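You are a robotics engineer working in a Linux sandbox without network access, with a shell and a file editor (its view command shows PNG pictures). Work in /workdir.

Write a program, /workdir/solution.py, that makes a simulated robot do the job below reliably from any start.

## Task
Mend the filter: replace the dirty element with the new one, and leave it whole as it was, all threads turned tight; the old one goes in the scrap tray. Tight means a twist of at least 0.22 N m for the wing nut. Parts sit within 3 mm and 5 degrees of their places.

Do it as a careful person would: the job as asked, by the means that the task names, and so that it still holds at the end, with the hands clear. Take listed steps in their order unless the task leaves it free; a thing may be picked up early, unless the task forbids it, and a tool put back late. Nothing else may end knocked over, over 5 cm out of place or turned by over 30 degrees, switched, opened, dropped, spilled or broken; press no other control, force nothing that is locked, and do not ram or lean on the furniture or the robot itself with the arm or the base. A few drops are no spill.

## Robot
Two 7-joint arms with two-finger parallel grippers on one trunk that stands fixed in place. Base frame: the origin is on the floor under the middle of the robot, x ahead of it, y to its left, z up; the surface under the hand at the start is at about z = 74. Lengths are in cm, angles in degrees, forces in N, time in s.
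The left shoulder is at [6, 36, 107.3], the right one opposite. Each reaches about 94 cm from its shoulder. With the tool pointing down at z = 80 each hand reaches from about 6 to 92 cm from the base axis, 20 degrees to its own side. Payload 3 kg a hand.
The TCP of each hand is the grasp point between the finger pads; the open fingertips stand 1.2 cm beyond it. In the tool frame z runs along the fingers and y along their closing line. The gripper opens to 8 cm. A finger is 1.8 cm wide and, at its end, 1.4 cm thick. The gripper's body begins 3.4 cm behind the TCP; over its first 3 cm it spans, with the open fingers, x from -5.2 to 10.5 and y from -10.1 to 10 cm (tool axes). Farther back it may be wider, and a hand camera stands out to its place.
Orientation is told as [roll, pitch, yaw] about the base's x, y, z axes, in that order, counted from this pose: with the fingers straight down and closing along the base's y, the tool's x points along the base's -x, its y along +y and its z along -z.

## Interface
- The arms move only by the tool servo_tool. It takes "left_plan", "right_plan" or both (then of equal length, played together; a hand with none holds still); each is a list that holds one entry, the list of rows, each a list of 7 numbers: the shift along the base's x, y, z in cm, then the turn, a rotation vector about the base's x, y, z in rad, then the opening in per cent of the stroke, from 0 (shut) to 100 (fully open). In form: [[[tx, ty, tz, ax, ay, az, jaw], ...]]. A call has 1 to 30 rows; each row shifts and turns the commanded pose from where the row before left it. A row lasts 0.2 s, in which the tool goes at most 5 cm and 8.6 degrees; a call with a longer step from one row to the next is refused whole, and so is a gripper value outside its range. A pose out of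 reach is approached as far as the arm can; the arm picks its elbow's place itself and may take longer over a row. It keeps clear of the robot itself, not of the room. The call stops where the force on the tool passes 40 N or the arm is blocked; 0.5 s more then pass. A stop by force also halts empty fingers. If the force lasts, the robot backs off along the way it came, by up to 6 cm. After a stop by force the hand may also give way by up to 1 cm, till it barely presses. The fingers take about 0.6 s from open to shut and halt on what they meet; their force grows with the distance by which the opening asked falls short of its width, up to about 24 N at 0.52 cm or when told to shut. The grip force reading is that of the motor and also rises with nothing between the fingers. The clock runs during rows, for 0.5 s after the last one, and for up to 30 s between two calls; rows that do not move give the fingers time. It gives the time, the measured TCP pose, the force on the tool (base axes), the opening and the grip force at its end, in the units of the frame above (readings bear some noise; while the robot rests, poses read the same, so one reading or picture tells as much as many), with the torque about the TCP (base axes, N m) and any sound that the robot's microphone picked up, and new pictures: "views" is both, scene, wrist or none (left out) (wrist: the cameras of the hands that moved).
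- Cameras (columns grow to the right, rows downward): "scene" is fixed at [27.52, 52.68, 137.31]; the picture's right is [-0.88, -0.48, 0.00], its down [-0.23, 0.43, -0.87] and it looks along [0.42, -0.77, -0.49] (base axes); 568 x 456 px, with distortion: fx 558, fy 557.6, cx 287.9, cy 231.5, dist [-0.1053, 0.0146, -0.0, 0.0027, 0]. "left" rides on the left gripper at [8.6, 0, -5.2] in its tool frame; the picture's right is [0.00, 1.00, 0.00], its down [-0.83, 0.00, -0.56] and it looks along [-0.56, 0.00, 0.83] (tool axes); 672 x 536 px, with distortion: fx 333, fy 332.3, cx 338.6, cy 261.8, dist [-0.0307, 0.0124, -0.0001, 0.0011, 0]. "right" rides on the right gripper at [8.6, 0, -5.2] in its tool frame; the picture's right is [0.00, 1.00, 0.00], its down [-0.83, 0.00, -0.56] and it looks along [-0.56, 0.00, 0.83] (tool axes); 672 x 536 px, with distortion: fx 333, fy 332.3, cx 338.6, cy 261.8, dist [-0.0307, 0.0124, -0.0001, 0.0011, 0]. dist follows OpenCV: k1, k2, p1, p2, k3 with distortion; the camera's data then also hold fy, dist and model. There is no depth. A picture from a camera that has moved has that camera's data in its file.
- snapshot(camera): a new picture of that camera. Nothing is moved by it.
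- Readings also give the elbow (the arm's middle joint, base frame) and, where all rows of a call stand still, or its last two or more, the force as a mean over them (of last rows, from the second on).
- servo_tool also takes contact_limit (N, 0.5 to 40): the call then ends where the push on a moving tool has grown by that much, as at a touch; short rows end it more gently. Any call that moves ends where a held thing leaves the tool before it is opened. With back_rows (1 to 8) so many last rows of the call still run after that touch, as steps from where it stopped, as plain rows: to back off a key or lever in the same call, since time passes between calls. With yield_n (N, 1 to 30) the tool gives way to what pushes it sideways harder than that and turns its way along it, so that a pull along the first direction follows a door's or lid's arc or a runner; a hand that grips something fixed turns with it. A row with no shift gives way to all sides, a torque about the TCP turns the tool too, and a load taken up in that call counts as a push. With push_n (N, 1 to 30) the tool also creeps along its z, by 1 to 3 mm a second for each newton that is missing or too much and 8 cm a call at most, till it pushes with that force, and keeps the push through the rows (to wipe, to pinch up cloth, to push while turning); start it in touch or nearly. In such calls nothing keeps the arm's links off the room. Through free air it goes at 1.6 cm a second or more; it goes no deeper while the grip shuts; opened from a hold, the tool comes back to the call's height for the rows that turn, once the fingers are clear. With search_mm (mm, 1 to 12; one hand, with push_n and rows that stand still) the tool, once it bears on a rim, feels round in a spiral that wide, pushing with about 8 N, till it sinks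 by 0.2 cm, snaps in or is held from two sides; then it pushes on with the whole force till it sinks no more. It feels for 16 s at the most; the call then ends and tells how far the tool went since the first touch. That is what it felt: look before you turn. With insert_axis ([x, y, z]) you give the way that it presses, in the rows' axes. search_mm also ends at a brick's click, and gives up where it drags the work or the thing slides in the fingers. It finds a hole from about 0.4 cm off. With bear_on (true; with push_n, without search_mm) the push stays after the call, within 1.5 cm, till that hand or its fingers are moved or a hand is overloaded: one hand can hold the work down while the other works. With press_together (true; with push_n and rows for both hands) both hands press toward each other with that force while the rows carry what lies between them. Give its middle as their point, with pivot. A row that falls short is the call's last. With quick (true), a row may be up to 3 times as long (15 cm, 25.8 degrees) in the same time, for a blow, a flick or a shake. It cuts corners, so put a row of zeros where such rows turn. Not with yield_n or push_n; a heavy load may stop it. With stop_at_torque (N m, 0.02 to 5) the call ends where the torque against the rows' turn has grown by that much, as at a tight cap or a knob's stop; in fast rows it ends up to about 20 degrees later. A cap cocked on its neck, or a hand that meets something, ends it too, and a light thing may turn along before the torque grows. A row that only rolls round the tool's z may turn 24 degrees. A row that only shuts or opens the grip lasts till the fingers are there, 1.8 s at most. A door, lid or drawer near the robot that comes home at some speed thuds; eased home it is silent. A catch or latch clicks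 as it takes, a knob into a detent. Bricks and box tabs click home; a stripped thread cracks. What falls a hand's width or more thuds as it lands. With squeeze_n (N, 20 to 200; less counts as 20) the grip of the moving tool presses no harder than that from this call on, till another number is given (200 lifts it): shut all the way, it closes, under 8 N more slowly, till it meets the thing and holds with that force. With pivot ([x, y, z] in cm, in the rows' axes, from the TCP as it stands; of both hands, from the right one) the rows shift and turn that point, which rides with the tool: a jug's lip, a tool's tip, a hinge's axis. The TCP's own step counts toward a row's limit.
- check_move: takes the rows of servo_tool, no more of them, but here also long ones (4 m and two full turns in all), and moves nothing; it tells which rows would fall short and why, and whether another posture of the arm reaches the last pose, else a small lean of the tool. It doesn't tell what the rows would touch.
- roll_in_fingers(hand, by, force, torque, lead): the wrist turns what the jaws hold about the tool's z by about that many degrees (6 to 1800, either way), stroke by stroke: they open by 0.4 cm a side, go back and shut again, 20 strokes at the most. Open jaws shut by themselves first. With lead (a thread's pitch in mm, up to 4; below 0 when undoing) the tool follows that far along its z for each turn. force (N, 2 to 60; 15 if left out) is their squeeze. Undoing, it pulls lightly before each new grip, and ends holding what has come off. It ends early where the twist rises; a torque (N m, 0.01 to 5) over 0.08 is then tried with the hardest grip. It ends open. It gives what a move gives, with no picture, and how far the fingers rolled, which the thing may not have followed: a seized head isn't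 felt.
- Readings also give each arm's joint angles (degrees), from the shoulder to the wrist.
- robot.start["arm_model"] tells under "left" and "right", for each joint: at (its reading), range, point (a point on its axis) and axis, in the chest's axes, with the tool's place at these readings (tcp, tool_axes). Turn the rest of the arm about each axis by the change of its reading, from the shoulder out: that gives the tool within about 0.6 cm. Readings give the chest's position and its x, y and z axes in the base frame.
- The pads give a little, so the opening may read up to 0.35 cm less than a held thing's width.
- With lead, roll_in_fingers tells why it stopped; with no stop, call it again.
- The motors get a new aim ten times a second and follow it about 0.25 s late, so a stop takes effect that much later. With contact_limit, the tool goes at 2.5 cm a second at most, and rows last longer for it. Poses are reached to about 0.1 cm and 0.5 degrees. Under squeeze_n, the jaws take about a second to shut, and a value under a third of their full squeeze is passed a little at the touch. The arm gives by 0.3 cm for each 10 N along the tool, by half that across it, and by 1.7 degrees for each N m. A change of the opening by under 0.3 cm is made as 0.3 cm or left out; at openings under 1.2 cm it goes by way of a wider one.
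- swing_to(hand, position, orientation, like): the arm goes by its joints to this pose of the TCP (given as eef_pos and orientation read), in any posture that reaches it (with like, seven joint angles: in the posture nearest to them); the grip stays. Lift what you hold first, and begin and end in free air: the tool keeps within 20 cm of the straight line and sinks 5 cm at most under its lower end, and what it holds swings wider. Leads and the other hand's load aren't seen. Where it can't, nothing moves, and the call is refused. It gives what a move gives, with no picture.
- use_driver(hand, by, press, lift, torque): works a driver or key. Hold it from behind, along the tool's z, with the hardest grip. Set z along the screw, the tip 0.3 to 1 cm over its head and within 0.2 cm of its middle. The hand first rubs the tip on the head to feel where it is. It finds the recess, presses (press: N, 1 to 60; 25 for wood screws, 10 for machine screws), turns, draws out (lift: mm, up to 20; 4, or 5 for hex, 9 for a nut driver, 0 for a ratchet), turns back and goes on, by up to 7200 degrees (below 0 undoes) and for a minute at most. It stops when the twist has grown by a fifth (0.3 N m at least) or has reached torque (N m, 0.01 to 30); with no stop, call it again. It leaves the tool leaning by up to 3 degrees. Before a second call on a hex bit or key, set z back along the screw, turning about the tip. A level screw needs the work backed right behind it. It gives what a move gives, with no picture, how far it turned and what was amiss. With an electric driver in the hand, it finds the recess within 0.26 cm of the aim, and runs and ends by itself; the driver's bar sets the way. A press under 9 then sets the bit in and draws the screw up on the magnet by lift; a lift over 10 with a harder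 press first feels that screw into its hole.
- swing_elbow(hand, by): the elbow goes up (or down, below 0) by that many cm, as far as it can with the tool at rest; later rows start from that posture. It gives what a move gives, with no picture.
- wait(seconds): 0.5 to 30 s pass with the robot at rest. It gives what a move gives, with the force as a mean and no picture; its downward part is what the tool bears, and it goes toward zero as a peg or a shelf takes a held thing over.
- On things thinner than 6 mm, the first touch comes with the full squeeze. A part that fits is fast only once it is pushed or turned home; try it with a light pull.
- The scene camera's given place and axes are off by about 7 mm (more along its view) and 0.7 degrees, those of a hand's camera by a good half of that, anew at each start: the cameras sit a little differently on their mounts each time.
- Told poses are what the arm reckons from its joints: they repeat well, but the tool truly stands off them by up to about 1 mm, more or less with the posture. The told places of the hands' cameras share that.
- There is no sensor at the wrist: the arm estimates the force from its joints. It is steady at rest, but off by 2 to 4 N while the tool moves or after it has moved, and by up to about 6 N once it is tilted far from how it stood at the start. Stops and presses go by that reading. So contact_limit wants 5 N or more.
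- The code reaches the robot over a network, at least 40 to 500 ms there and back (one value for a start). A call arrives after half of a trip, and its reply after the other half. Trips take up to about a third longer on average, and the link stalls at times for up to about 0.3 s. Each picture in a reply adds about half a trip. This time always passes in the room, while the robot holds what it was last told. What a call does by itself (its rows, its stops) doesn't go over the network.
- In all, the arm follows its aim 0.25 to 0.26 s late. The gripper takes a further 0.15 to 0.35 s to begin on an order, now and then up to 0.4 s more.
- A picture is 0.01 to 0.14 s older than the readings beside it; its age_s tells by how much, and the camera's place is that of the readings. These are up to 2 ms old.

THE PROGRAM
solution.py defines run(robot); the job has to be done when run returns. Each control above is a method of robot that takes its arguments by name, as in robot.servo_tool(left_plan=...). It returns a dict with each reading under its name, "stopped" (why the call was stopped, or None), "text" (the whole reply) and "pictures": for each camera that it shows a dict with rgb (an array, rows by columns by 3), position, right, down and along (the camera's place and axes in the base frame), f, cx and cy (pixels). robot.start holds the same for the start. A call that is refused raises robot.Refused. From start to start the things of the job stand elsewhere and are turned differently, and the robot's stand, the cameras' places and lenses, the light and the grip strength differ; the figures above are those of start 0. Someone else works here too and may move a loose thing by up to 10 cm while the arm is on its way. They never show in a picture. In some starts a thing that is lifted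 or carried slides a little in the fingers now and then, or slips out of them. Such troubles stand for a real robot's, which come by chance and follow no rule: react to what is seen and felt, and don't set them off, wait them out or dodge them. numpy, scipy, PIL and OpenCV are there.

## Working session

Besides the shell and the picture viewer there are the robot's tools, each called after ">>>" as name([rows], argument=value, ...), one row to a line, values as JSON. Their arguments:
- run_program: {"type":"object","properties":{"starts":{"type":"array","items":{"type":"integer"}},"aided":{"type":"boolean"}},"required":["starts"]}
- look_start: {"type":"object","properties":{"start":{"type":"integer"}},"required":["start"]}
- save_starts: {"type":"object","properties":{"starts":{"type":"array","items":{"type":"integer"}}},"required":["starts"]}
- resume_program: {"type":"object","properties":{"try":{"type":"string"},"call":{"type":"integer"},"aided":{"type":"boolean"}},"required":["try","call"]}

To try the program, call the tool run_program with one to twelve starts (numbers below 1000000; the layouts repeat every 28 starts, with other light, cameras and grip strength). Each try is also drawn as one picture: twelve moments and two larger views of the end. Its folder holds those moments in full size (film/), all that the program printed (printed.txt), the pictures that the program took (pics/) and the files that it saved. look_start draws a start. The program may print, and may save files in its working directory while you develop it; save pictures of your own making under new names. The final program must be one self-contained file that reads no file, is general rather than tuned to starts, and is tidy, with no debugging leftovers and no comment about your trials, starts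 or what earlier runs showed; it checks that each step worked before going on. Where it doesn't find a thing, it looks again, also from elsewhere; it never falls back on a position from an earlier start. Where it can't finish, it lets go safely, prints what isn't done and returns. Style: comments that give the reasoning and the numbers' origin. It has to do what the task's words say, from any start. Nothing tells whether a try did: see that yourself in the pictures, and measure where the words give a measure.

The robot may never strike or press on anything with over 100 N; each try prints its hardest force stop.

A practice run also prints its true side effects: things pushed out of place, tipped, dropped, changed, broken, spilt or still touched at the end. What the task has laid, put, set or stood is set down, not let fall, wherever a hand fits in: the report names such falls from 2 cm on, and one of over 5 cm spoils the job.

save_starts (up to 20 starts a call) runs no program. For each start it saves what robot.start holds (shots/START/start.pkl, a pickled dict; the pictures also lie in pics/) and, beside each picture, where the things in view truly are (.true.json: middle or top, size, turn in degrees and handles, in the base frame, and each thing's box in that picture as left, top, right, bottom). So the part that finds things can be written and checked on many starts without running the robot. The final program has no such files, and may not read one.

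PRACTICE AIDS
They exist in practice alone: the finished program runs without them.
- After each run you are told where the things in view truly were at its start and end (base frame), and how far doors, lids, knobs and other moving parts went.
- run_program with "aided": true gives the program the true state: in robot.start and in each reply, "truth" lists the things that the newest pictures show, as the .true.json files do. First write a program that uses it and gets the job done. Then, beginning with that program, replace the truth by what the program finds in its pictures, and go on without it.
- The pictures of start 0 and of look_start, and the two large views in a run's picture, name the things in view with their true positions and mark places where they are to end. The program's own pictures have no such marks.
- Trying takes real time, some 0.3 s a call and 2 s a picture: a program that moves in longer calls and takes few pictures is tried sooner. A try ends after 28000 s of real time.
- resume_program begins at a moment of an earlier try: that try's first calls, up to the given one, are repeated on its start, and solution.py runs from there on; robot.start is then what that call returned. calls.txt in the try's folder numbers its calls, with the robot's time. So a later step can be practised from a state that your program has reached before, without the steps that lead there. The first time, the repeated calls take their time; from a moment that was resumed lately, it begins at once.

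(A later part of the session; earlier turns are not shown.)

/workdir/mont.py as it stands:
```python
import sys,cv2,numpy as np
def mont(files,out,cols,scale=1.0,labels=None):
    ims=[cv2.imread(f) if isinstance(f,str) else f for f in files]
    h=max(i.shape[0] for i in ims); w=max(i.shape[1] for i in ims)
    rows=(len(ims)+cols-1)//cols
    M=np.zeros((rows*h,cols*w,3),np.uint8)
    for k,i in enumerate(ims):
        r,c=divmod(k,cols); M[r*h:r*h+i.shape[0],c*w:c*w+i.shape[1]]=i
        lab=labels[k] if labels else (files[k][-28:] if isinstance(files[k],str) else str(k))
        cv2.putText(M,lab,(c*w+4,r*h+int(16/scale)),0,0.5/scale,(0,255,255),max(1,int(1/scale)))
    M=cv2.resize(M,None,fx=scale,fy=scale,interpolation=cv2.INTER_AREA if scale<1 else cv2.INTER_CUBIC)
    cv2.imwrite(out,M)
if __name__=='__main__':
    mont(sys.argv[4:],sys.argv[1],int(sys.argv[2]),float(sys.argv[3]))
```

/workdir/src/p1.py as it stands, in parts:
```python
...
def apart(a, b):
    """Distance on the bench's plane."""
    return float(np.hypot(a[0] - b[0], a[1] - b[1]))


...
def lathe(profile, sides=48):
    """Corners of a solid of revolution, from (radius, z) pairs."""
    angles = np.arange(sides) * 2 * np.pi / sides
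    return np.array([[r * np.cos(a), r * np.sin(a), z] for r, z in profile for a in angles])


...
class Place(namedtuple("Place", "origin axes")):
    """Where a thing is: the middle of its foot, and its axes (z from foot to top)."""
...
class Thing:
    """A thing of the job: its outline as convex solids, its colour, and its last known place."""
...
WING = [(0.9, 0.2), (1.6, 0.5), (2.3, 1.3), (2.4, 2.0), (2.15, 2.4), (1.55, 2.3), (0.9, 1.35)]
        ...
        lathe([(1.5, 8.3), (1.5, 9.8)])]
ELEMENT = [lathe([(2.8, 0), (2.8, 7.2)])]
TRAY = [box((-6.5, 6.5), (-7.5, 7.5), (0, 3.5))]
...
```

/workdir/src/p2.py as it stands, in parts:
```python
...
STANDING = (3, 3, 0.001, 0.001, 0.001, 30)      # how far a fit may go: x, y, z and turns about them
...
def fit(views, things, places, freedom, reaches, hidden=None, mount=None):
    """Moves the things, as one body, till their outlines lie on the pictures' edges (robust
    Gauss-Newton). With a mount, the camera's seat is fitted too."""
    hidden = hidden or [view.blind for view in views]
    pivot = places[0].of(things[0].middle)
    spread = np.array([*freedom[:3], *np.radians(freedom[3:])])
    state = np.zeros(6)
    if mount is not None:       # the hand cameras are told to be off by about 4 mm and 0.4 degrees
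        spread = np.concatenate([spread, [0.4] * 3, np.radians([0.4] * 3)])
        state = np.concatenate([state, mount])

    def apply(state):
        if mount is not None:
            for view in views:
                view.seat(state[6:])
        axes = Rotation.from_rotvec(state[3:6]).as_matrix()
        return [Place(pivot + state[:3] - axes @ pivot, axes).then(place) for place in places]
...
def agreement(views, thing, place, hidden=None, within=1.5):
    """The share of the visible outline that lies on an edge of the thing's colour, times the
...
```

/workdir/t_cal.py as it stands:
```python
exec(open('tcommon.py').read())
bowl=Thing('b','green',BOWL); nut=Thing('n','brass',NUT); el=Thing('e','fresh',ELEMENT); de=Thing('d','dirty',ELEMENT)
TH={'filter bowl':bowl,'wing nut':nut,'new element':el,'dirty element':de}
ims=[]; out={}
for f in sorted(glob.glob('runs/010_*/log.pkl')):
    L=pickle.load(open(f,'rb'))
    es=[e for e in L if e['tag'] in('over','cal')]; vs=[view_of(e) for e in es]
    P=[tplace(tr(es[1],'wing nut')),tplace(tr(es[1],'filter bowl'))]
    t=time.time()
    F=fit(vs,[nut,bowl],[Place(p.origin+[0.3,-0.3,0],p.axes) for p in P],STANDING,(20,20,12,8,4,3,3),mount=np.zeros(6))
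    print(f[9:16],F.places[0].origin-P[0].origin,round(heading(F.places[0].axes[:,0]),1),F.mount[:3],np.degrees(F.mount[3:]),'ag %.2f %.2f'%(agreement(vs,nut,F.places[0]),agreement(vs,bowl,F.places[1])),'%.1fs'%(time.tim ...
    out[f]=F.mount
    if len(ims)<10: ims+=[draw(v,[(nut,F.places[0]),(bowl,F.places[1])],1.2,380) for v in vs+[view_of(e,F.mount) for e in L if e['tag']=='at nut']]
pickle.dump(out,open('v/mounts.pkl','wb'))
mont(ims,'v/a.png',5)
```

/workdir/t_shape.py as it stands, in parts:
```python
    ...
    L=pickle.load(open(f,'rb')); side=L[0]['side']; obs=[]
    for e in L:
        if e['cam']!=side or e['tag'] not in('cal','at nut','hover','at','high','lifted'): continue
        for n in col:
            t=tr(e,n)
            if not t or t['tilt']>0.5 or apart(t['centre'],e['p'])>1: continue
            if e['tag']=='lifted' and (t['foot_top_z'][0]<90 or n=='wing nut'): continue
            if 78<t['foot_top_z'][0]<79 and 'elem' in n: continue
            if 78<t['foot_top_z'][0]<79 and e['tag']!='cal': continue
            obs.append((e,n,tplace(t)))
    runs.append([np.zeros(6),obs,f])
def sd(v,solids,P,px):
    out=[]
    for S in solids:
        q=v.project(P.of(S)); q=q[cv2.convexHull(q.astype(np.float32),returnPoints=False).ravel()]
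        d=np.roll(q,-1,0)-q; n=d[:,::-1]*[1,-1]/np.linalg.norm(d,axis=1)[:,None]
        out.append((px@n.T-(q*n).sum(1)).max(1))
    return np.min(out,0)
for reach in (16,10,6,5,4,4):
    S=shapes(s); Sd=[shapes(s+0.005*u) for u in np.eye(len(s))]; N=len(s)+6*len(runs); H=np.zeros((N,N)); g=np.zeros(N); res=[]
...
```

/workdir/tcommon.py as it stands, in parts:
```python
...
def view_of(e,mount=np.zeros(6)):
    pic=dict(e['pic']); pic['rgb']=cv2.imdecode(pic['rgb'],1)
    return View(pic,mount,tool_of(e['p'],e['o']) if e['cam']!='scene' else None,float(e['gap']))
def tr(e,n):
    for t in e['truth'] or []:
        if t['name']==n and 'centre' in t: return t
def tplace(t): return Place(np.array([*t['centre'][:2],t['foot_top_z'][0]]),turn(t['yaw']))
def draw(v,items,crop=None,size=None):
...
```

```bash
cd /workdir && python3 - <<'E'
s=open('src/p1.py').read()
a=s.index('WING = '); b=s.index('ELEMENT = ')
s=s[:a]+'''WING = [(0.85, 0.14), (1.6, 0.55), (2.29, 1.3), (2.4, 2.0), (2.12, 2.4), (1.51, 2.31), (0.85, 1.33)]
NUT = [lathe([(0.91, 0), (0.91, 1.29)], 24)] + [
    np.array([[side * x, y, z] for x, z in WING for y in (-0.23, 0.23)]) for side in (1, -1)]
SHOULDER = [(3.78, 6.9), (3.72, 7.3), (3.5, 7.72), (2.7, 8.1), (1.4, 8.35)]
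NECK = lathe([(1.42, 8.2), (1.42, 9.8)])
BOWL = [lathe([(3.78, 0)] + SHOULDER), NECK]
BOWL_IN_CUP = [lathe([(3.78, 0.5)] + SHOULDER), NECK]       # the cup hides the rim
'''+s[b:]
open('src/p1.py','w').write(s)
s=open('src/p2.py').read()
s=s.replace("[0.4] * 3, np.radians","[0.3, 0.3, 0.6], np.radians")
open('src/p2.py','w').write(s)
s=open('t_cal.py').read()
s=s.replace("[nut,bowl],[Place","[nut,Thing('b','green',BOWL_IN_CUP)],[Place")
s=s[:s.index("    if len(ims)<10")]+'''    for e in L:
        if e['cam']!=L[0]['cam'] or e['tag'] not in('high','hover','at','carried'): continue
        for n,th in TH.items():
            t=tr(e,n)
            if not t or t['tilt']>2 or apart(t['centre'],e['p'])>1: continue
            z=t['foot_top_z'][0]
            if e['tag']=='carried' and z<90: continue
            if 78<z<79 and n=='new element': continue
            if 78<z<79 and n=='dirty element' and apart((tr(e,'filter bowl') or {'centre':[0,0]})['centre'],e['p'])<1: continue
            v=view_of(e,F.mount); P=tplace(t)
            Q=fit([v],[th],[Place(P.origin+[0.15,0.15,0],P.axes)],(.5,.5,.5,5,5,10) if e['tag']=='carried' else STANDING,(10,6,3,3)).places[0]
            ag=agreement([v],th,Q)
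            res.setdefault((n,e['tag'],78<z<79),[]).append([*(Q.origin-P.origin),Q.tilt,ag])
            if f[9:16] in('start1/',) and e['tag']!='high' and len(ims)<15: ims.append(draw(v,[(th,Q)],1.3,300))
for k,r in sorted(res.items()): r=np.array(r); print(k,len(r),'mean',r.mean(0),'sd',r.std(0)[:3],'minag %.2f'%r[:,-1].min())
pickle.dump(out,open('v/mounts.pkl','wb'))
mont(ims,'v/a.png',5)
'''
s=s.replace("out={}","out={}; res={}").replace("    print(f[9:16],","    print(f[9:16],")
open('t_cal.py','w').write(s)
E
python3 t_cal.py
```

```text
start0/ [-0.   -0.06  0.  ] -90.1 [-0.03 -0.15  1.  ] [-0.17  0.08  0.02] ag 0.80 0.59 0.3s
start1/ [-0.08 -0.06  0.  ] -89.9 [ 0.1  -0.19  0.16] [0.07 0.55 0.1 ] ag 0.76 0.58 0.3s
start10 [0.04 0.01 0.  ] -89.9 [-0.04 -0.04  0.89] [ 0.43 -0.32 -0.14] ag 0.75 0.61 0.3s
start11 [-0.02  0.01 -0.  ] -89.6 [-0.22 -0.08 -0.36] [ 0.1  -0.1   0.09] ag 0.75 0.59 0.3s
start12 [-0.06 -0.01  0.  ] -89.9 [-0.15 -0.28  0.24] [ 0.21 -0.19 -0.01] ag 0.75 0.58 0.3s
start3/ [ 0.02 -0.03  0.  ] -89.7 [-0.33 -0.18  0.46] [ 0.12 -0.15  0.03] ag 0.76 0.59 0.3s
start4/ [ 0.02  0.06 -0.  ] -90.3 [-0.02 -0.04 -0.1 ] [-0.05  0.29 -0.03] ag 0.73 0.59 0.3s
start5/ [-0.11  0.03  0.  ] -90.3 [0.22 0.17 0.54] [-0.15  0.46  0.07] ag 0.74 0.58 0.3s
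start6/ [0.01 0.   0.  ] -89.8 [-0.21  0.07  0.55] [0.46 0.25 0.11] ag 0.77 0.61 0.3s
start7/ [-0.01  0.01 -0.  ] -89.6 [-0.17 -0.01 -0.18] [ 0.06 -0.3  -0.04] ag 0.76 0.58 0.3s
start8/ [0.   0.02 0.  ] -90.0 [-0.1   0.23  1.44] [ 0.13 -0.04  0.01] ag 0.77 0.60 0.3s
start9/ [-0.05 -0.02  0.  ] -89.8 [-0.47 -0.12 -0.16] [-0.34  0.05  0.02] ag 0.76 0.57 0.3s
('dirty element', 'at', True) 13 mean [ 0.   -0.01 -0.    0.    0.71] sd [0.05 0.03 0.  ] minag 0.62
('dirty element', 'carried', False) 12 mean [ 0.06 -0.02 -0.08  0.36  0.87] sd [0.06 0.05 0.04] minag 0.73
('dirty element', 'high', True) 13 mean [ 0.01 -0.02 -0.    0.    0.82] sd [0.05 0.04 0.  ] minag 0.79
('dirty element', 'hover', True) 13 mean [-0.02 -0.01 -0.    0.    0.79] sd [0.05 0.04 0.  ] minag 0.76
('filter bowl', 'at', False) 13 mean [ 0.02 -0.03 -0.    0.    0.69] sd [0.05 0.04 0.  ] minag 0.58
('filter bowl', 'at', True) 12 mean [ 0.04 -0.01 -0.    0.    0.5 ] sd [0.05 0.03 0.  ] minag 0.45
('filter bowl', 'carried', False) 22 mean [ 0.05 -0.01 -0.05  0.38  0.92] sd [0.05 0.07 0.04] minag 0.82
('filter bowl', 'high', False) 13 mean [ 0.04 -0.04 -0.    0.    0.88] sd [0.04 0.06 0.  ] minag 0.87
('filter bowl', 'high', True) 12 mean [ 0.02 -0.02 -0.    0.    0.85] sd [0.05 0.04 0.  ] minag 0.79
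('filter bowl', 'hover', False) 13 mean [ 0.03 -0.03 -0.    0.    0.87] sd [0.05 0.05 0.  ] minag 0.85
('filter bowl', 'hover', True) 12 mean [ 0.03 -0.01 -0.    0.    0.78] sd [0.05 0.03 0.  ] minag 0.75
('new element', 'at', False) 9 mean [-0.03 -0.03 -0.    0.    0.71] sd [0.04 0.05 0.  ] minag 0.51
('new element', 'carried', False) 7 mean [-0.   -0.02 -0.07  0.38  0.91] sd [0.06 0.07 0.04] minag 0.88
('new element', 'high', False) 10 mean [ 0.01 -0.05  0.    0.    0.83] sd [0.06 0.07 0.  ] minag 0.47
('new element', 'hover', False) 9 mean [-0.04 -0.03 -0.    0.    0.77] sd [0.05 0.06 0.  ] minag 0.41
('wing nut', 'at', False) 10 mean [-0.05 -0.03 -0.    0.    0.81] sd [0.07 0.05 0.  ] minag 0.75
('wing nut', 'carried', False) 21 mean [ 0.06 -0.04 -0.07  0.87  0.82] sd [0.09 0.03 0.04] minag 0.67
('wing nut', 'high', False) 10 mean [ 0.01 -0.03 -0.    0.    0.69] sd [0.06 0.04 0.  ] minag 0.64
('wing nut', 'hover', False) 10 mean [-0.02 -0.04 -0.    0.    0.77] sd [0.06 0.05 0.  ] minag 0.76
```

View /workdir/v/a.png

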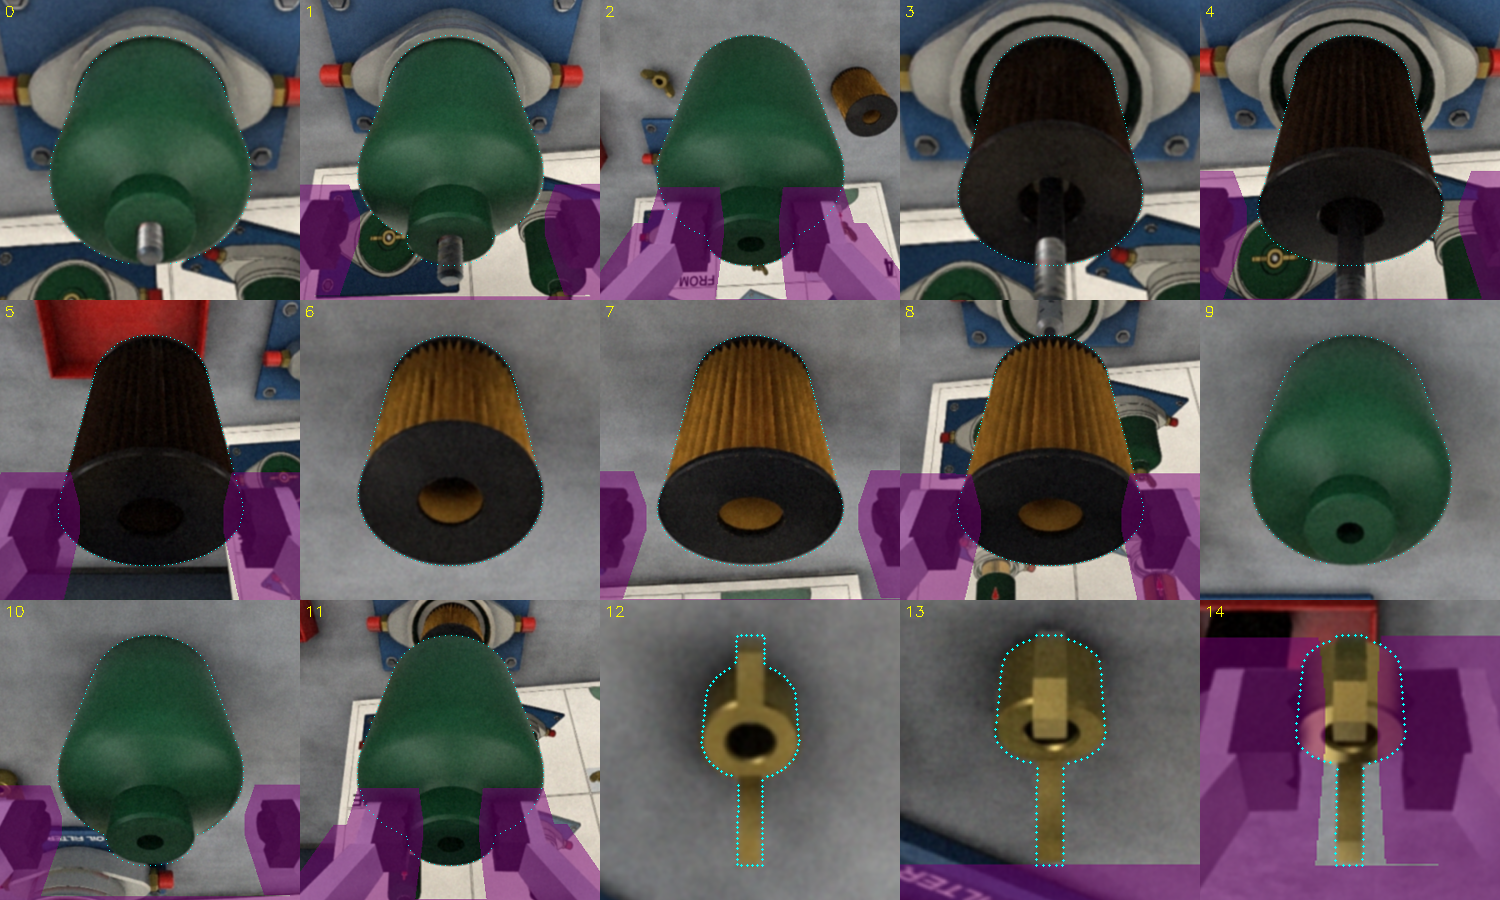

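```bash
cd /workdir && ls && cat src/p1.py
```

```text
col.py
dump.py
e1.py
e2.py
e3.py
e4.py
e5.py
e6.py
e7.py
e8.py
e9.py
lib0.py
lib1.py
mont.py
pics
runs
shots
solution.py
src
start0
t_cal.py
t_shape.py
tcommon.py
v
vis0.py
"""Change the element of an oil filter.

The wing nut is screwed off and set aside, the bowl is set aside, the dirty element goes into
the scrap tray, the new one onto the rod, the bowl back over it, and the nut is turned tight.

Every part is found by fitting its outline to pictures of the hand cameras, and is looked at
again just before the fingers shut. A part that has slipped out is searched for, stood up if
it has fallen over, and taken again.

Lengths are in cm, angles in degrees unless a name says otherwise, forces in N.
"""
import itertools
from collections import namedtuple

import cv2
import numpy as np
from scipy.spatial import ConvexHull
from scipy.spatial.transform import Rotation

TABLE = 74.0                    # height of the bench, from the job's description
UP = np.array([0.0, 0.0, 1.0])

# Heights on the filter, measured on it above the bench.
SEAT = TABLE + 4.4              # floor of the cup that carries element and bowl
NUT_SEAT = SEAT + 9.8           # top of the seated bowl's neck
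ROD_TOP = TABLE + 15.5
PITCH = 0.125                   # M8 thread
THREAD = 0.7                    # the nut's rise from tight to free


class Trouble(Exception):
    """A step that cannot be brought to a good end."""


class Dropped(Exception):
    """The held part has left the fingers."""


# ---------------------------------------------------------------------------------- geometry

def turn(yaw, tilt=0.0, spin=0.0):
    """Rotation by spin about z, then tilt about y, then yaw about z."""
    return Rotation.from_euler("ZYZ", [yaw, tilt, spin], degrees=True).as_matrix()


def wrap(angle, period=360.0):
    return (angle + period / 2) % period - period / 2


def heading(vector):
    return float(np.degrees(np.arctan2(vector[1], vector[0])))


def apart(a, b):
    """Distance on the bench's plane."""
    return float(np.hypot(a[0] - b[0], a[1] - b[1]))


def at_height(point, z):
    return np.array([point[0], point[1], z], float)


def lathe(profile, sides=48):
    """Corners of a solid of revolution, from (radius, z) pairs."""
    angles = np.arange(sides) * 2 * np.pi / sides
    return np.array([[r * np.cos(a), r * np.sin(a), z] for r, z in profile for a in angles])


def box(xs, ys, zs):
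    return np.array(list(itertools.product(xs, ys, zs)), float)


def skin(corners, spacing=0.7):
    """Points that cover the surface of a convex solid."""
    points = []
    for a, b, c in corners[ConvexHull(corners).simplices]:
        n = int(max(np.linalg.norm(b - a), np.linalg.norm(c - a)) / spacing * 1.5) + 1
        u, v = np.mgrid[:n + 1, :n + 1].reshape(2, -1) / n
        points.append((a + u[:, None] * (b - a) + v[:, None] * (c - a))[u + v <= 1.0001])
    points = np.concatenate(points)
    return points[np.unique(np.round(points / spacing), axis=0, return_index=True)[1]]


class Place(namedtuple("Place", "origin axes")):
    """Where a thing is: the middle of its foot, and its axes (z from foot to top)."""

    def of(self, points):
        return np.asarray(points) @ self.axes.T + self.origin

    def then(self, inner):
        return Place(self.of(inner.origin), self.axes @ inner.axes)

    def inverse(self):
        return Place(-self.origin @ self.axes, self.axes.T)

    @property
    def tilt(self):
        return float(np.degrees(np.arccos(np.clip(self.axes[2, 2], -1, 1))))


class Thing:
    """A thing of the job: its outline as convex solids, its colour, and its last known place."""

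    def __init__(self, name, colour, solids, walls=None):
        self.name, self.colour, self.solids = name, colour, solids
        self.corners = np.concatenate(solids)
        self.height = self.corners[:, 2].max()
        self.middle = UP * self.height / 2
        self.radius = np.linalg.norm(self.corners - self.middle, axis=1).max()
        self.skin = np.concatenate([skin(s) for s in walls or solids])
        self.place = None


# The parts' shapes, measured in close pictures and with the finger gap.
WING = [(0.85, 0.14), (1.6, 0.55), (2.29, 1.3), (2.4, 2.0), (2.12, 2.4), (1.51, 2.31), (0.85, 1.33)]
NUT = [lathe([(0.91, 0), (0.91, 1.29)], 24)] + [
    np.array([[side * x, y, z] for x, z in WING for y in (-0.23, 0.23)]) for side in (1, -1)]
SHOULDER = [(3.78, 6.9), (3.72, 7.3), (3.5, 7.72), (2.7, 8.1), (1.4, 8.35)]
NECK = lathe([(1.42, 8.2), (1.42, 9.8)])
BOWL = [lathe([(3.78, 0)] + SHOULDER), NECK]
BOWL_IN_CUP = [lathe([(3.78, 0.5)] + SHOULDER), NECK]       # the cup hides the rim
ELEMENT = [lathe([(2.8, 0), (2.8, 7.2)])]
TRAY = [box((-6.5, 6.5), (-7.5, 7.5), (0, 3.5))]
TRAY_FLOOR = 0.4
TRAY_WALLS = ([box((6.0 * s, 6.5 * s), (-7.5, 7.5), (0, 3.5)) for s in (1, -1)]
              + [box((-6.5, 6.5), (7.0 * s, 7.5 * s), (0, 3.5)) for s in (1, -1)])
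PLATE = [box((-6, 6), (-8, 8), (0, 0.5))]
HEAD = [np.concatenate([lathe([(4.6, 0.5), (4.6, 3.4)], 16), box((-1.2, 1.2), (-6.6, 6.6), (0.5, 3.4))]),
        box((-0.9, 0.9), (-8.6, 8.6), (1.0, 2.9)),          # the two ports
        lathe([(4.3, 3.4), (4.3, 5.2)], 16),                # the cup
        lathe([(0.9, 5.2), (0.9, 11.2)], 8),                # stand pipe and rod
        lathe([(0.4, 11.2), (0.4, ROD_TOP - TABLE)], 8)]
# The leaflet is an A3 board that leans back from its front edge.
LEAFLET = [np.concatenate([box((0, 0.1), (-21, 21), (0,)), box((19.2, 19.3), (-21, 21), (26.5,))])]
LEAFLET_ROOM = [np.concatenate([LEAFLET[0], box((19.3,), (-21, 21), (0,))])]


def finger_solids(gap):
    """Both fingers in the tool's frame: pads as described, shanks widening to the body."""
    solids = []
    for s in (1, -1):
        inner, outer = s * gap / 2, s * (gap / 2 + 1.4)
        solids.append(box((-0.9, 0.9), (inner, outer), (-1.0, 1.2)))
        solids.append(np.concatenate([box((-0.9, 0.9), (inner + s * 0.8, outer + s * 0.4), (-0.2,)),
                                      box((-1.1, 1.1), (inner + s * 1.0, outer + s * 1.4), (-3.6,))]))
    return solids
```

```bash
cd /workdir && cat src/p2.py && cat tcommon.py && cat t_cal.py
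```

```text
# ------------------------------------------------------------------------------------ vision

def ramp(x, zero, one):
    return np.clip((x - zero) / (one - zero), 0, 1)


class View:
    """One picture with its camera. mount is the camera's true seat against the told one
    (shift and rotation vector in its own axes); blind marks what the hand itself hides."""

    def __init__(self, picture, mount, tool=None, gap=8.0):
        self.told = Place(np.array(picture["position"], float),
                          np.array([picture[k] for k in ("right", "down", "along")], float).T)
        self.focal = np.array([picture["f"], picture.get("fy", picture["f"])])
        self.centre = np.array([picture["cx"], picture["cy"]])
        self.dist = np.array(picture.get("dist", np.zeros(5)), float)
        self.seat(mount)
        # The grey bench fills most of every picture, so it serves as the white balance.
        rgb = cv2.GaussianBlur(np.asarray(picture["rgb"], np.float32), (0, 0), 0.8)
        sample = rgb[:340:4, ::4].reshape(-1, 3)
        grey = sample[(sample.min(1) > 45) & (sample.max(1) < 1.45 * sample.min(1))]
        self.rgb = rgb / (np.median(grey, axis=0) if len(grey) else np.float32(128))
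        self.masks = {}
        self.blind = np.zeros(rgb.shape[:2], np.uint8)
        if tool is not None:
            self.blind = cv2.dilate(self.outline(finger_solids(gap), tool), np.ones((25, 25)))
            self.blind[485:] = 1                            # the gripper's body

    def seat(self, mount):
        self.camera = self.told.then(Place(mount[:3], Rotation.from_rotvec(mount[3:]).as_matrix()))

    def project(self, points):
        q = (points - self.camera.origin) @ self.camera.axes
        x, y = np.moveaxis(q[..., :2] / np.maximum(q[..., 2:], 0.3), -1, 0)
        r2 = np.minimum(x * x + y * y, 2.0)                 # the lens model ends at the corners
        k1, k2, p1, p2, k3 = self.dist
        k = 1 + r2 * (k1 + r2 * (k2 + r2 * k3))
        xc, yc = np.clip(x, -2, 2), np.clip(y, -2, 2)
        return np.stack([x * k + 2 * p1 * xc * yc + p2 * (r2 + 2 * xc * xc),
                         y * k + p1 * (r2 + 2 * yc * yc) + 2 * p2 * xc * yc], -1) * self.focal + self.centre

    def ray(self, pixel):
        flat = np.array([[(pixel - self.centre) / self.focal]])
        x, y = cv2.undistortPoints(flat, np.eye(3), self.dist).ravel()
        ray = self.camera.axes @ [x, y, 1.0]
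        return ray / np.linalg.norm(ray)

    def outline(self, solids, place):
        image = np.zeros(self.rgb.shape[:2], np.uint8)
        for solid in solids:
            pixels = np.clip(self.project(place.of(solid)), -2000, 2000)
            cv2.fillConvexPoly(image, cv2.convexHull(np.round(pixels * 16).astype(np.int32)), 1, shift=4)
        return image

    def mask(self, colour):
        """How well each pixel has that colour, 0 to 1. The bounds lie between the parts'
        colours, told as log(red/green), log(green/blue) and log(brightness/bench)."""
        if colour not in self.masks:
            log = np.log(self.rgb + 0.03)
            a, b, light = log[..., 0] - log[..., 1], log[..., 1] - log[..., 2], log.max(2)

            def dark():
                return (ramp(light, -0.7, -1.0) * ramp(a, -0.22, -0.1) * ramp(b, -0.25, -0.12)
                        * ramp(a - 1.5 * np.maximum(b, 0), 0.4, 0.2))

            def orange():
                return ramp(b, 0.15, 0.35) * ramp(a - 0.3 * b, -0.04, 0.04) * ramp(a - 0.7 * b, 0.1, 0)

            rules = {
                "green": lambda: ramp(a, -0.1, -0.22) * ramp(b, 0, 0.08) * ramp(b + 0.6 * a, 0.45, 0.25),
                "brass": lambda: (ramp(b, 0.18, 0.4) * ramp(a - 0.3 * b, 0.12, 0.04)
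                                  * ramp(a + 0.35 * b, -0.08, 0.05)),
                "orange": orange,
                "fresh": lambda: np.minimum(orange() + dark(), 1),
                "dirty": lambda: dark() * ramp(b, 0.9, 0.7),
                "red": lambda: ramp(a, 0.3, 0.5) * ramp(b - 0.25 * a, 0.15, 0.05),
                "blue": lambda: ramp(a, -0.1, -0.2) * ramp(b, -0.08, -0.18) * ramp(light, -1.3, -1.0),
                "white": lambda: ramp(light, 0.15, 0.3) * ramp(np.abs(a) + np.abs(b), 0.35, 0.25),
            }
            self.masks[colour] = rules[colour]().astype(np.float32)
        return self.masks[colour]


def sample(image, pixels, outside=0):
    pixels = np.asarray(pixels, np.float32)
    return cv2.remap(image, pixels[..., 0], pixels[..., 1], cv2.INTER_LINEAR,
                     borderMode=cv2.BORDER_CONSTANT, borderValue=outside)


def rim_points(view, thing, place):
    """Points of the thing that lie on its outline (own frame), with outward normals in the picture."""
    hulls = []
    for solid in thing.solids:
        pixels = np.clip(view.project(place.of(solid)), -2000, 2000)
        order = cv2.convexHull(pixels.astype(np.float32), returnPoints=False).ravel()
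        step = np.roll(pixels[order], -1, axis=0) - pixels[order]
        length = np.linalg.norm(step, axis=1) + 1e-9
        hulls.append((solid[order], pixels[order], step[:, ::-1] * [1, -1] / length[:, None], length))
    spacing = np.clip(sum(h[3].sum() for h in hulls) / 160, 2.0, 10.0)
    points, normals = [], []
    for i, (corners, _, normal, length) in enumerate(hulls):
        ends = np.cumsum(length)
        along = np.arange(spacing / 2, ends[-1], spacing)
        edge = np.searchsorted(ends, along)
        rest = ((ends[edge] - along) / length[edge])[:, None]
        mine = corners[edge] * rest + np.roll(corners, -1, axis=0)[edge] * (1 - rest)
        pixels = view.project(place.of(mine))
        free = np.ones(len(mine), bool)
        for j, (_, starts, others, _) in enumerate(hulls):
            if j != i:
                free &= (pixels @ others.T - (starts * others).sum(1)).max(1) > 1.0
        points.append(mine[free])
        normals.append(normal[edge][free])
    return np.concatenate(points), np.concatenate(normals)


def match_edges(view, thing, place, reach, hidden):
    """Pairs points of the outline with the nearest place, up to reach pixels off, where the
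    thing's colour ends. The colour picks the edge; the steepest change gives its exact place."""
    points, normals = rim_points(view, thing, place)
    pixels = view.project(place.of(points))
    if len(points):
        near = pixels[:, None] + np.array([-4, 0, 4])[:, None] * normals[:, None]
        seen = sample(hidden, near, 1).max(1) == 0
        points, normals, pixels = points[seen], normals[seen], pixels[seen]
    if not len(points):
        return points, normals, pixels, np.zeros(0)
    steps = np.arange(-reach - 4, reach + 5.0)
    lines = pixels[:, None] + steps[:, None] * normals[:, None]
    colour, rgb = sample(view.mask(thing.colour), lines), sample(view.rgb, lines)
    ending = (colour[:, :-8] + colour[:, 2:-6] - colour[:, 6:-2] - colour[:, 8:]) / 2
    slope = np.linalg.norm(rgb[:, 2:] - rgb[:, :-2], axis=2)
    merit = np.maximum(ending, 0) * np.sqrt(slope[:, 3:-3]) / (1 + (steps[4:-4] / reach) ** 2)
    merit[sample(hidden, lines, 1)[:, 4:-4] > 0] = 0
    rows, best = np.arange(len(points)), merit.argmax(1)
    weight = ramp(ending[rows, best], 0.25, 0.7) * (merit[rows, best] > 0)
    best = best + 2 + np.stack([slope[rows, best + k] for k in (2, 3, 4)]).argmax(0)
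    before, peak, after = (slope[rows, best + k] for k in (-1, 0, 1))
    shift = steps[best + 1] + np.clip((after - before) / np.maximum(4 * peak - 2 * (before + after), 1e-6), -1, 1)
    return points, normals, pixels + shift[:, None] * normals, weight


Fit = namedtuple("Fit", "places mount")
STANDING = (3, 3, 0.001, 0.001, 0.001, 30)      # how far a fit may go: x, y, z and turns about them
LOOSE = (3, 3, 1.5, 20, 20, 30)


def fit(views, things, places, freedom, reaches, hidden=None, mount=None):
    """Moves the things, as one body, till their outlines lie on the pictures' edges (robust
    Gauss-Newton). With a mount, the camera's seat is fitted too."""
    hidden = hidden or [view.blind for view in views]
    pivot = places[0].of(things[0].middle)
    spread = np.array([*freedom[:3], *np.radians(freedom[3:])])
    state = np.zeros(6)
    if mount is not None:       # the hand cameras are told to be off by about 4 mm and 0.4 degrees
        spread = np.concatenate([spread, [0.3, 0.3, 0.6], np.radians([0.4] * 3)])
        state = np.concatenate([state, mount])

    def apply(state):
        if mount is not None:
            for view in views:
                view.seat(state[6:])
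        axes = Rotation.from_rotvec(state[3:6]).as_matrix()
        return [Place(pivot + state[:3] - axes @ pivot, axes).then(place) for place in places]

    for reach in reaches:
        now = apply(state)
        matches = [(view, k, *match_edges(view, thing, now[k], reach, cover))
                   for view, cover in zip(views, hidden) for k, thing in enumerate(things)]

        def misfit(state):
            moved = apply(state)
            return np.concatenate([((view.project(moved[k].of(points)) - found) * normals).sum(1)
                                   for view, k, points, normals, found, _ in matches])

        trust = np.concatenate([m[-1] for m in matches])
        error = misfit(state)
        slopes = np.stack([(misfit(state + 1e-4 * unit) - error) / 1e-4 for unit in np.eye(len(state))], 1)
        step = np.zeros(len(state))
        for scale in (reach, reach / 2, reach / 4):
            # Neighbouring edge points err alike, so ten of them count as one pixel-true reading.
            weight = 0.1 * trust / (1 + ((error + slopes @ step) / scale) ** 2) ** 2
            step = -np.linalg.solve(slopes.T @ (slopes * weight[:, None]) + np.diag(spread ** -2.0),
                                    slopes.T @ (weight * error) + state / spread ** 2)
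        state = state + step
    return Fit(apply(state), state[6:])


def agreement(views, thing, place, hidden=None, within=1.5):
    """The share of the visible outline that lies on an edge of the thing's colour, times the
    share of the inside that has this colour. Near 1 for a true place."""
    on_edge = rim = coloured = area = 0.0
    for view, cover in zip(views, hidden or [view.blind for view in views]):
        points, normals, found, weight = match_edges(view, thing, place, int(2 * within) + 1, cover)
        off = ((view.project(place.of(points)) - found) * normals).sum(1)
        on_edge += (weight * np.exp(-0.5 * (off / within) ** 2)).sum()
        rim += len(points)
        inside = view.outline(thing.solids, place) > cover
        coloured += view.mask(thing.colour)[inside].sum()
        area += inside.sum()
    return on_edge / max(rim, 30) * coloured / max(area, 1)


import pickle,glob,json,time,sys
for f in sorted(glob.glob('src/p*.py')): exec(compile(open(f).read(),f,'exec'))
from mont import mont
np.set_printoptions(precision=2,suppress=True,linewidth=160)
FLIP=np.diag([-1.,1,-1])
def tool_of(p,o): return Place(np.array(p,float),Rotation.from_euler('xyz',o,degrees=True).as_matrix()@FLIP)
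def view_of(e,mount=np.zeros(6)):
    pic=dict(e['pic']); pic['rgb']=cv2.imdecode(pic['rgb'],1)
    return View(pic,mount,tool_of(e['p'],e['o']) if e['cam']!='scene' else None,float(e['gap']))
def tr(e,n):
    for t in e['truth'] or []:
        if t['name']==n and 'centre' in t: return t
def tplace(t): return Place(np.array([*t['centre'][:2],t['foot_top_z'][0]]),turn(t['yaw']))
def draw(v,items,crop=None,size=None):
    im=np.clip(v.rgb*128,0,255).astype(np.uint8)[...,::-1].copy(); im[v.blind>0]=im[v.blind>0]//2+np.array([60,0,60],np.uint8)
    o=np.zeros(2); s=1
    if crop is not None:
        px=np.concatenate([v.project(p.of(t.corners)) for t,p in items]); c=(px.min(0)+px.max(0))/2; r=(px.max(0)-px.min(0)).max()/2*crop
        o=c-r; s=size/(2*r); im=cv2.warpAffine(im,np.array([[s,0,-o[0]*s],[0,s,-o[1]*s]]),(size,size),flags=cv2.INTER_CUBIC)
    for t,p in items:
        P,N=rim_points(v,t,p)
        for q in (v.project(p.of(P))-o)*s: cv2.circle(im,tuple(int(x) for x in np.round(np.clip(q,-3000,3000))),1 if s>1.5 else 0,(255,255,0),-1)
    return im
exec(open('tcommon.py').read())
bowl=Thing('b','green',BOWL); nut=Thing('n','brass',NUT); el=Thing('e','fresh',ELEMENT); de=Thing('d','dirty',ELEMENT)
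TH={'filter bowl':bowl,'wing nut':nut,'new element':el,'dirty element':de}
ims=[]; out={}; res={}
for f in sorted(glob.glob('runs/010_*/log.pkl')):
    L=pickle.load(open(f,'rb'))
    es=[e for e in L if e['tag'] in('over','cal')]; vs=[view_of(e) for e in es]
    P=[tplace(tr(es[1],'wing nut')),tplace(tr(es[1],'filter bowl'))]
    t=time.time()
    F=fit(vs,[nut,Thing('b','green',BOWL_IN_CUP)],[Place(p.origin+[0.3,-0.3,0],p.axes) for p in P],STANDING,(20,20,12,8,4,3,3),mount=np.zeros(6))
    print(f[9:16],F.places[0].origin-P[0].origin,round(heading(F.places[0].axes[:,0]),1),F.mount[:3],np.degrees(F.mount[3:]),'ag %.2f %.2f'%(agreement(vs,nut,F.places[0]),agreement(vs,bowl,F.places[1])),'%.1fs'%(time.time()-t))
    out[f]=F.mount
    for e in L:
        if e['cam']!=L[0]['cam'] or e['tag'] not in('high','hover','at','carried'): continue
        for n,th in TH.items():
            t=tr(e,n)
            if not t or t['tilt']>2 or apart(t['centre'],e['p'])>1: continue
            z=t['foot_top_z'][0]
            if e['tag']=='carried' and z<90: continue
            if 78<z<79 and n=='new element': continue
            if 78<z<79 and n=='dirty element' and apart((tr(e,'filter bowl') or {'centre':[0,0]})['centre'],e['p'])<1: continue
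            v=view_of(e,F.mount); P=tplace(t)
            Q=fit([v],[th],[Place(P.origin+[0.15,0.15,0],P.axes)],(.5,.5,.5,5,5,10) if e['tag']=='carried' else STANDING,(10,6,3,3)).places[0]
            ag=agreement([v],th,Q)
            res.setdefault((n,e['tag'],78<z<79),[]).append([*(Q.origin-P.origin),Q.tilt,ag])
            if f[9:16] in('start1/',) and e['tag']!='high' and len(ims)<15: ims.append(draw(v,[(th,Q)],1.3,300))
for k,r in sorted(res.items()): r=np.array(r); print(k,len(r),'mean',r.mean(0),'sd',r.std(0)[:3],'minag %.2f'%r[:,-1].min())
pickle.dump(out,open('v/mounts.pkl','wb'))
mont(ims,'v/a.png',5)
```

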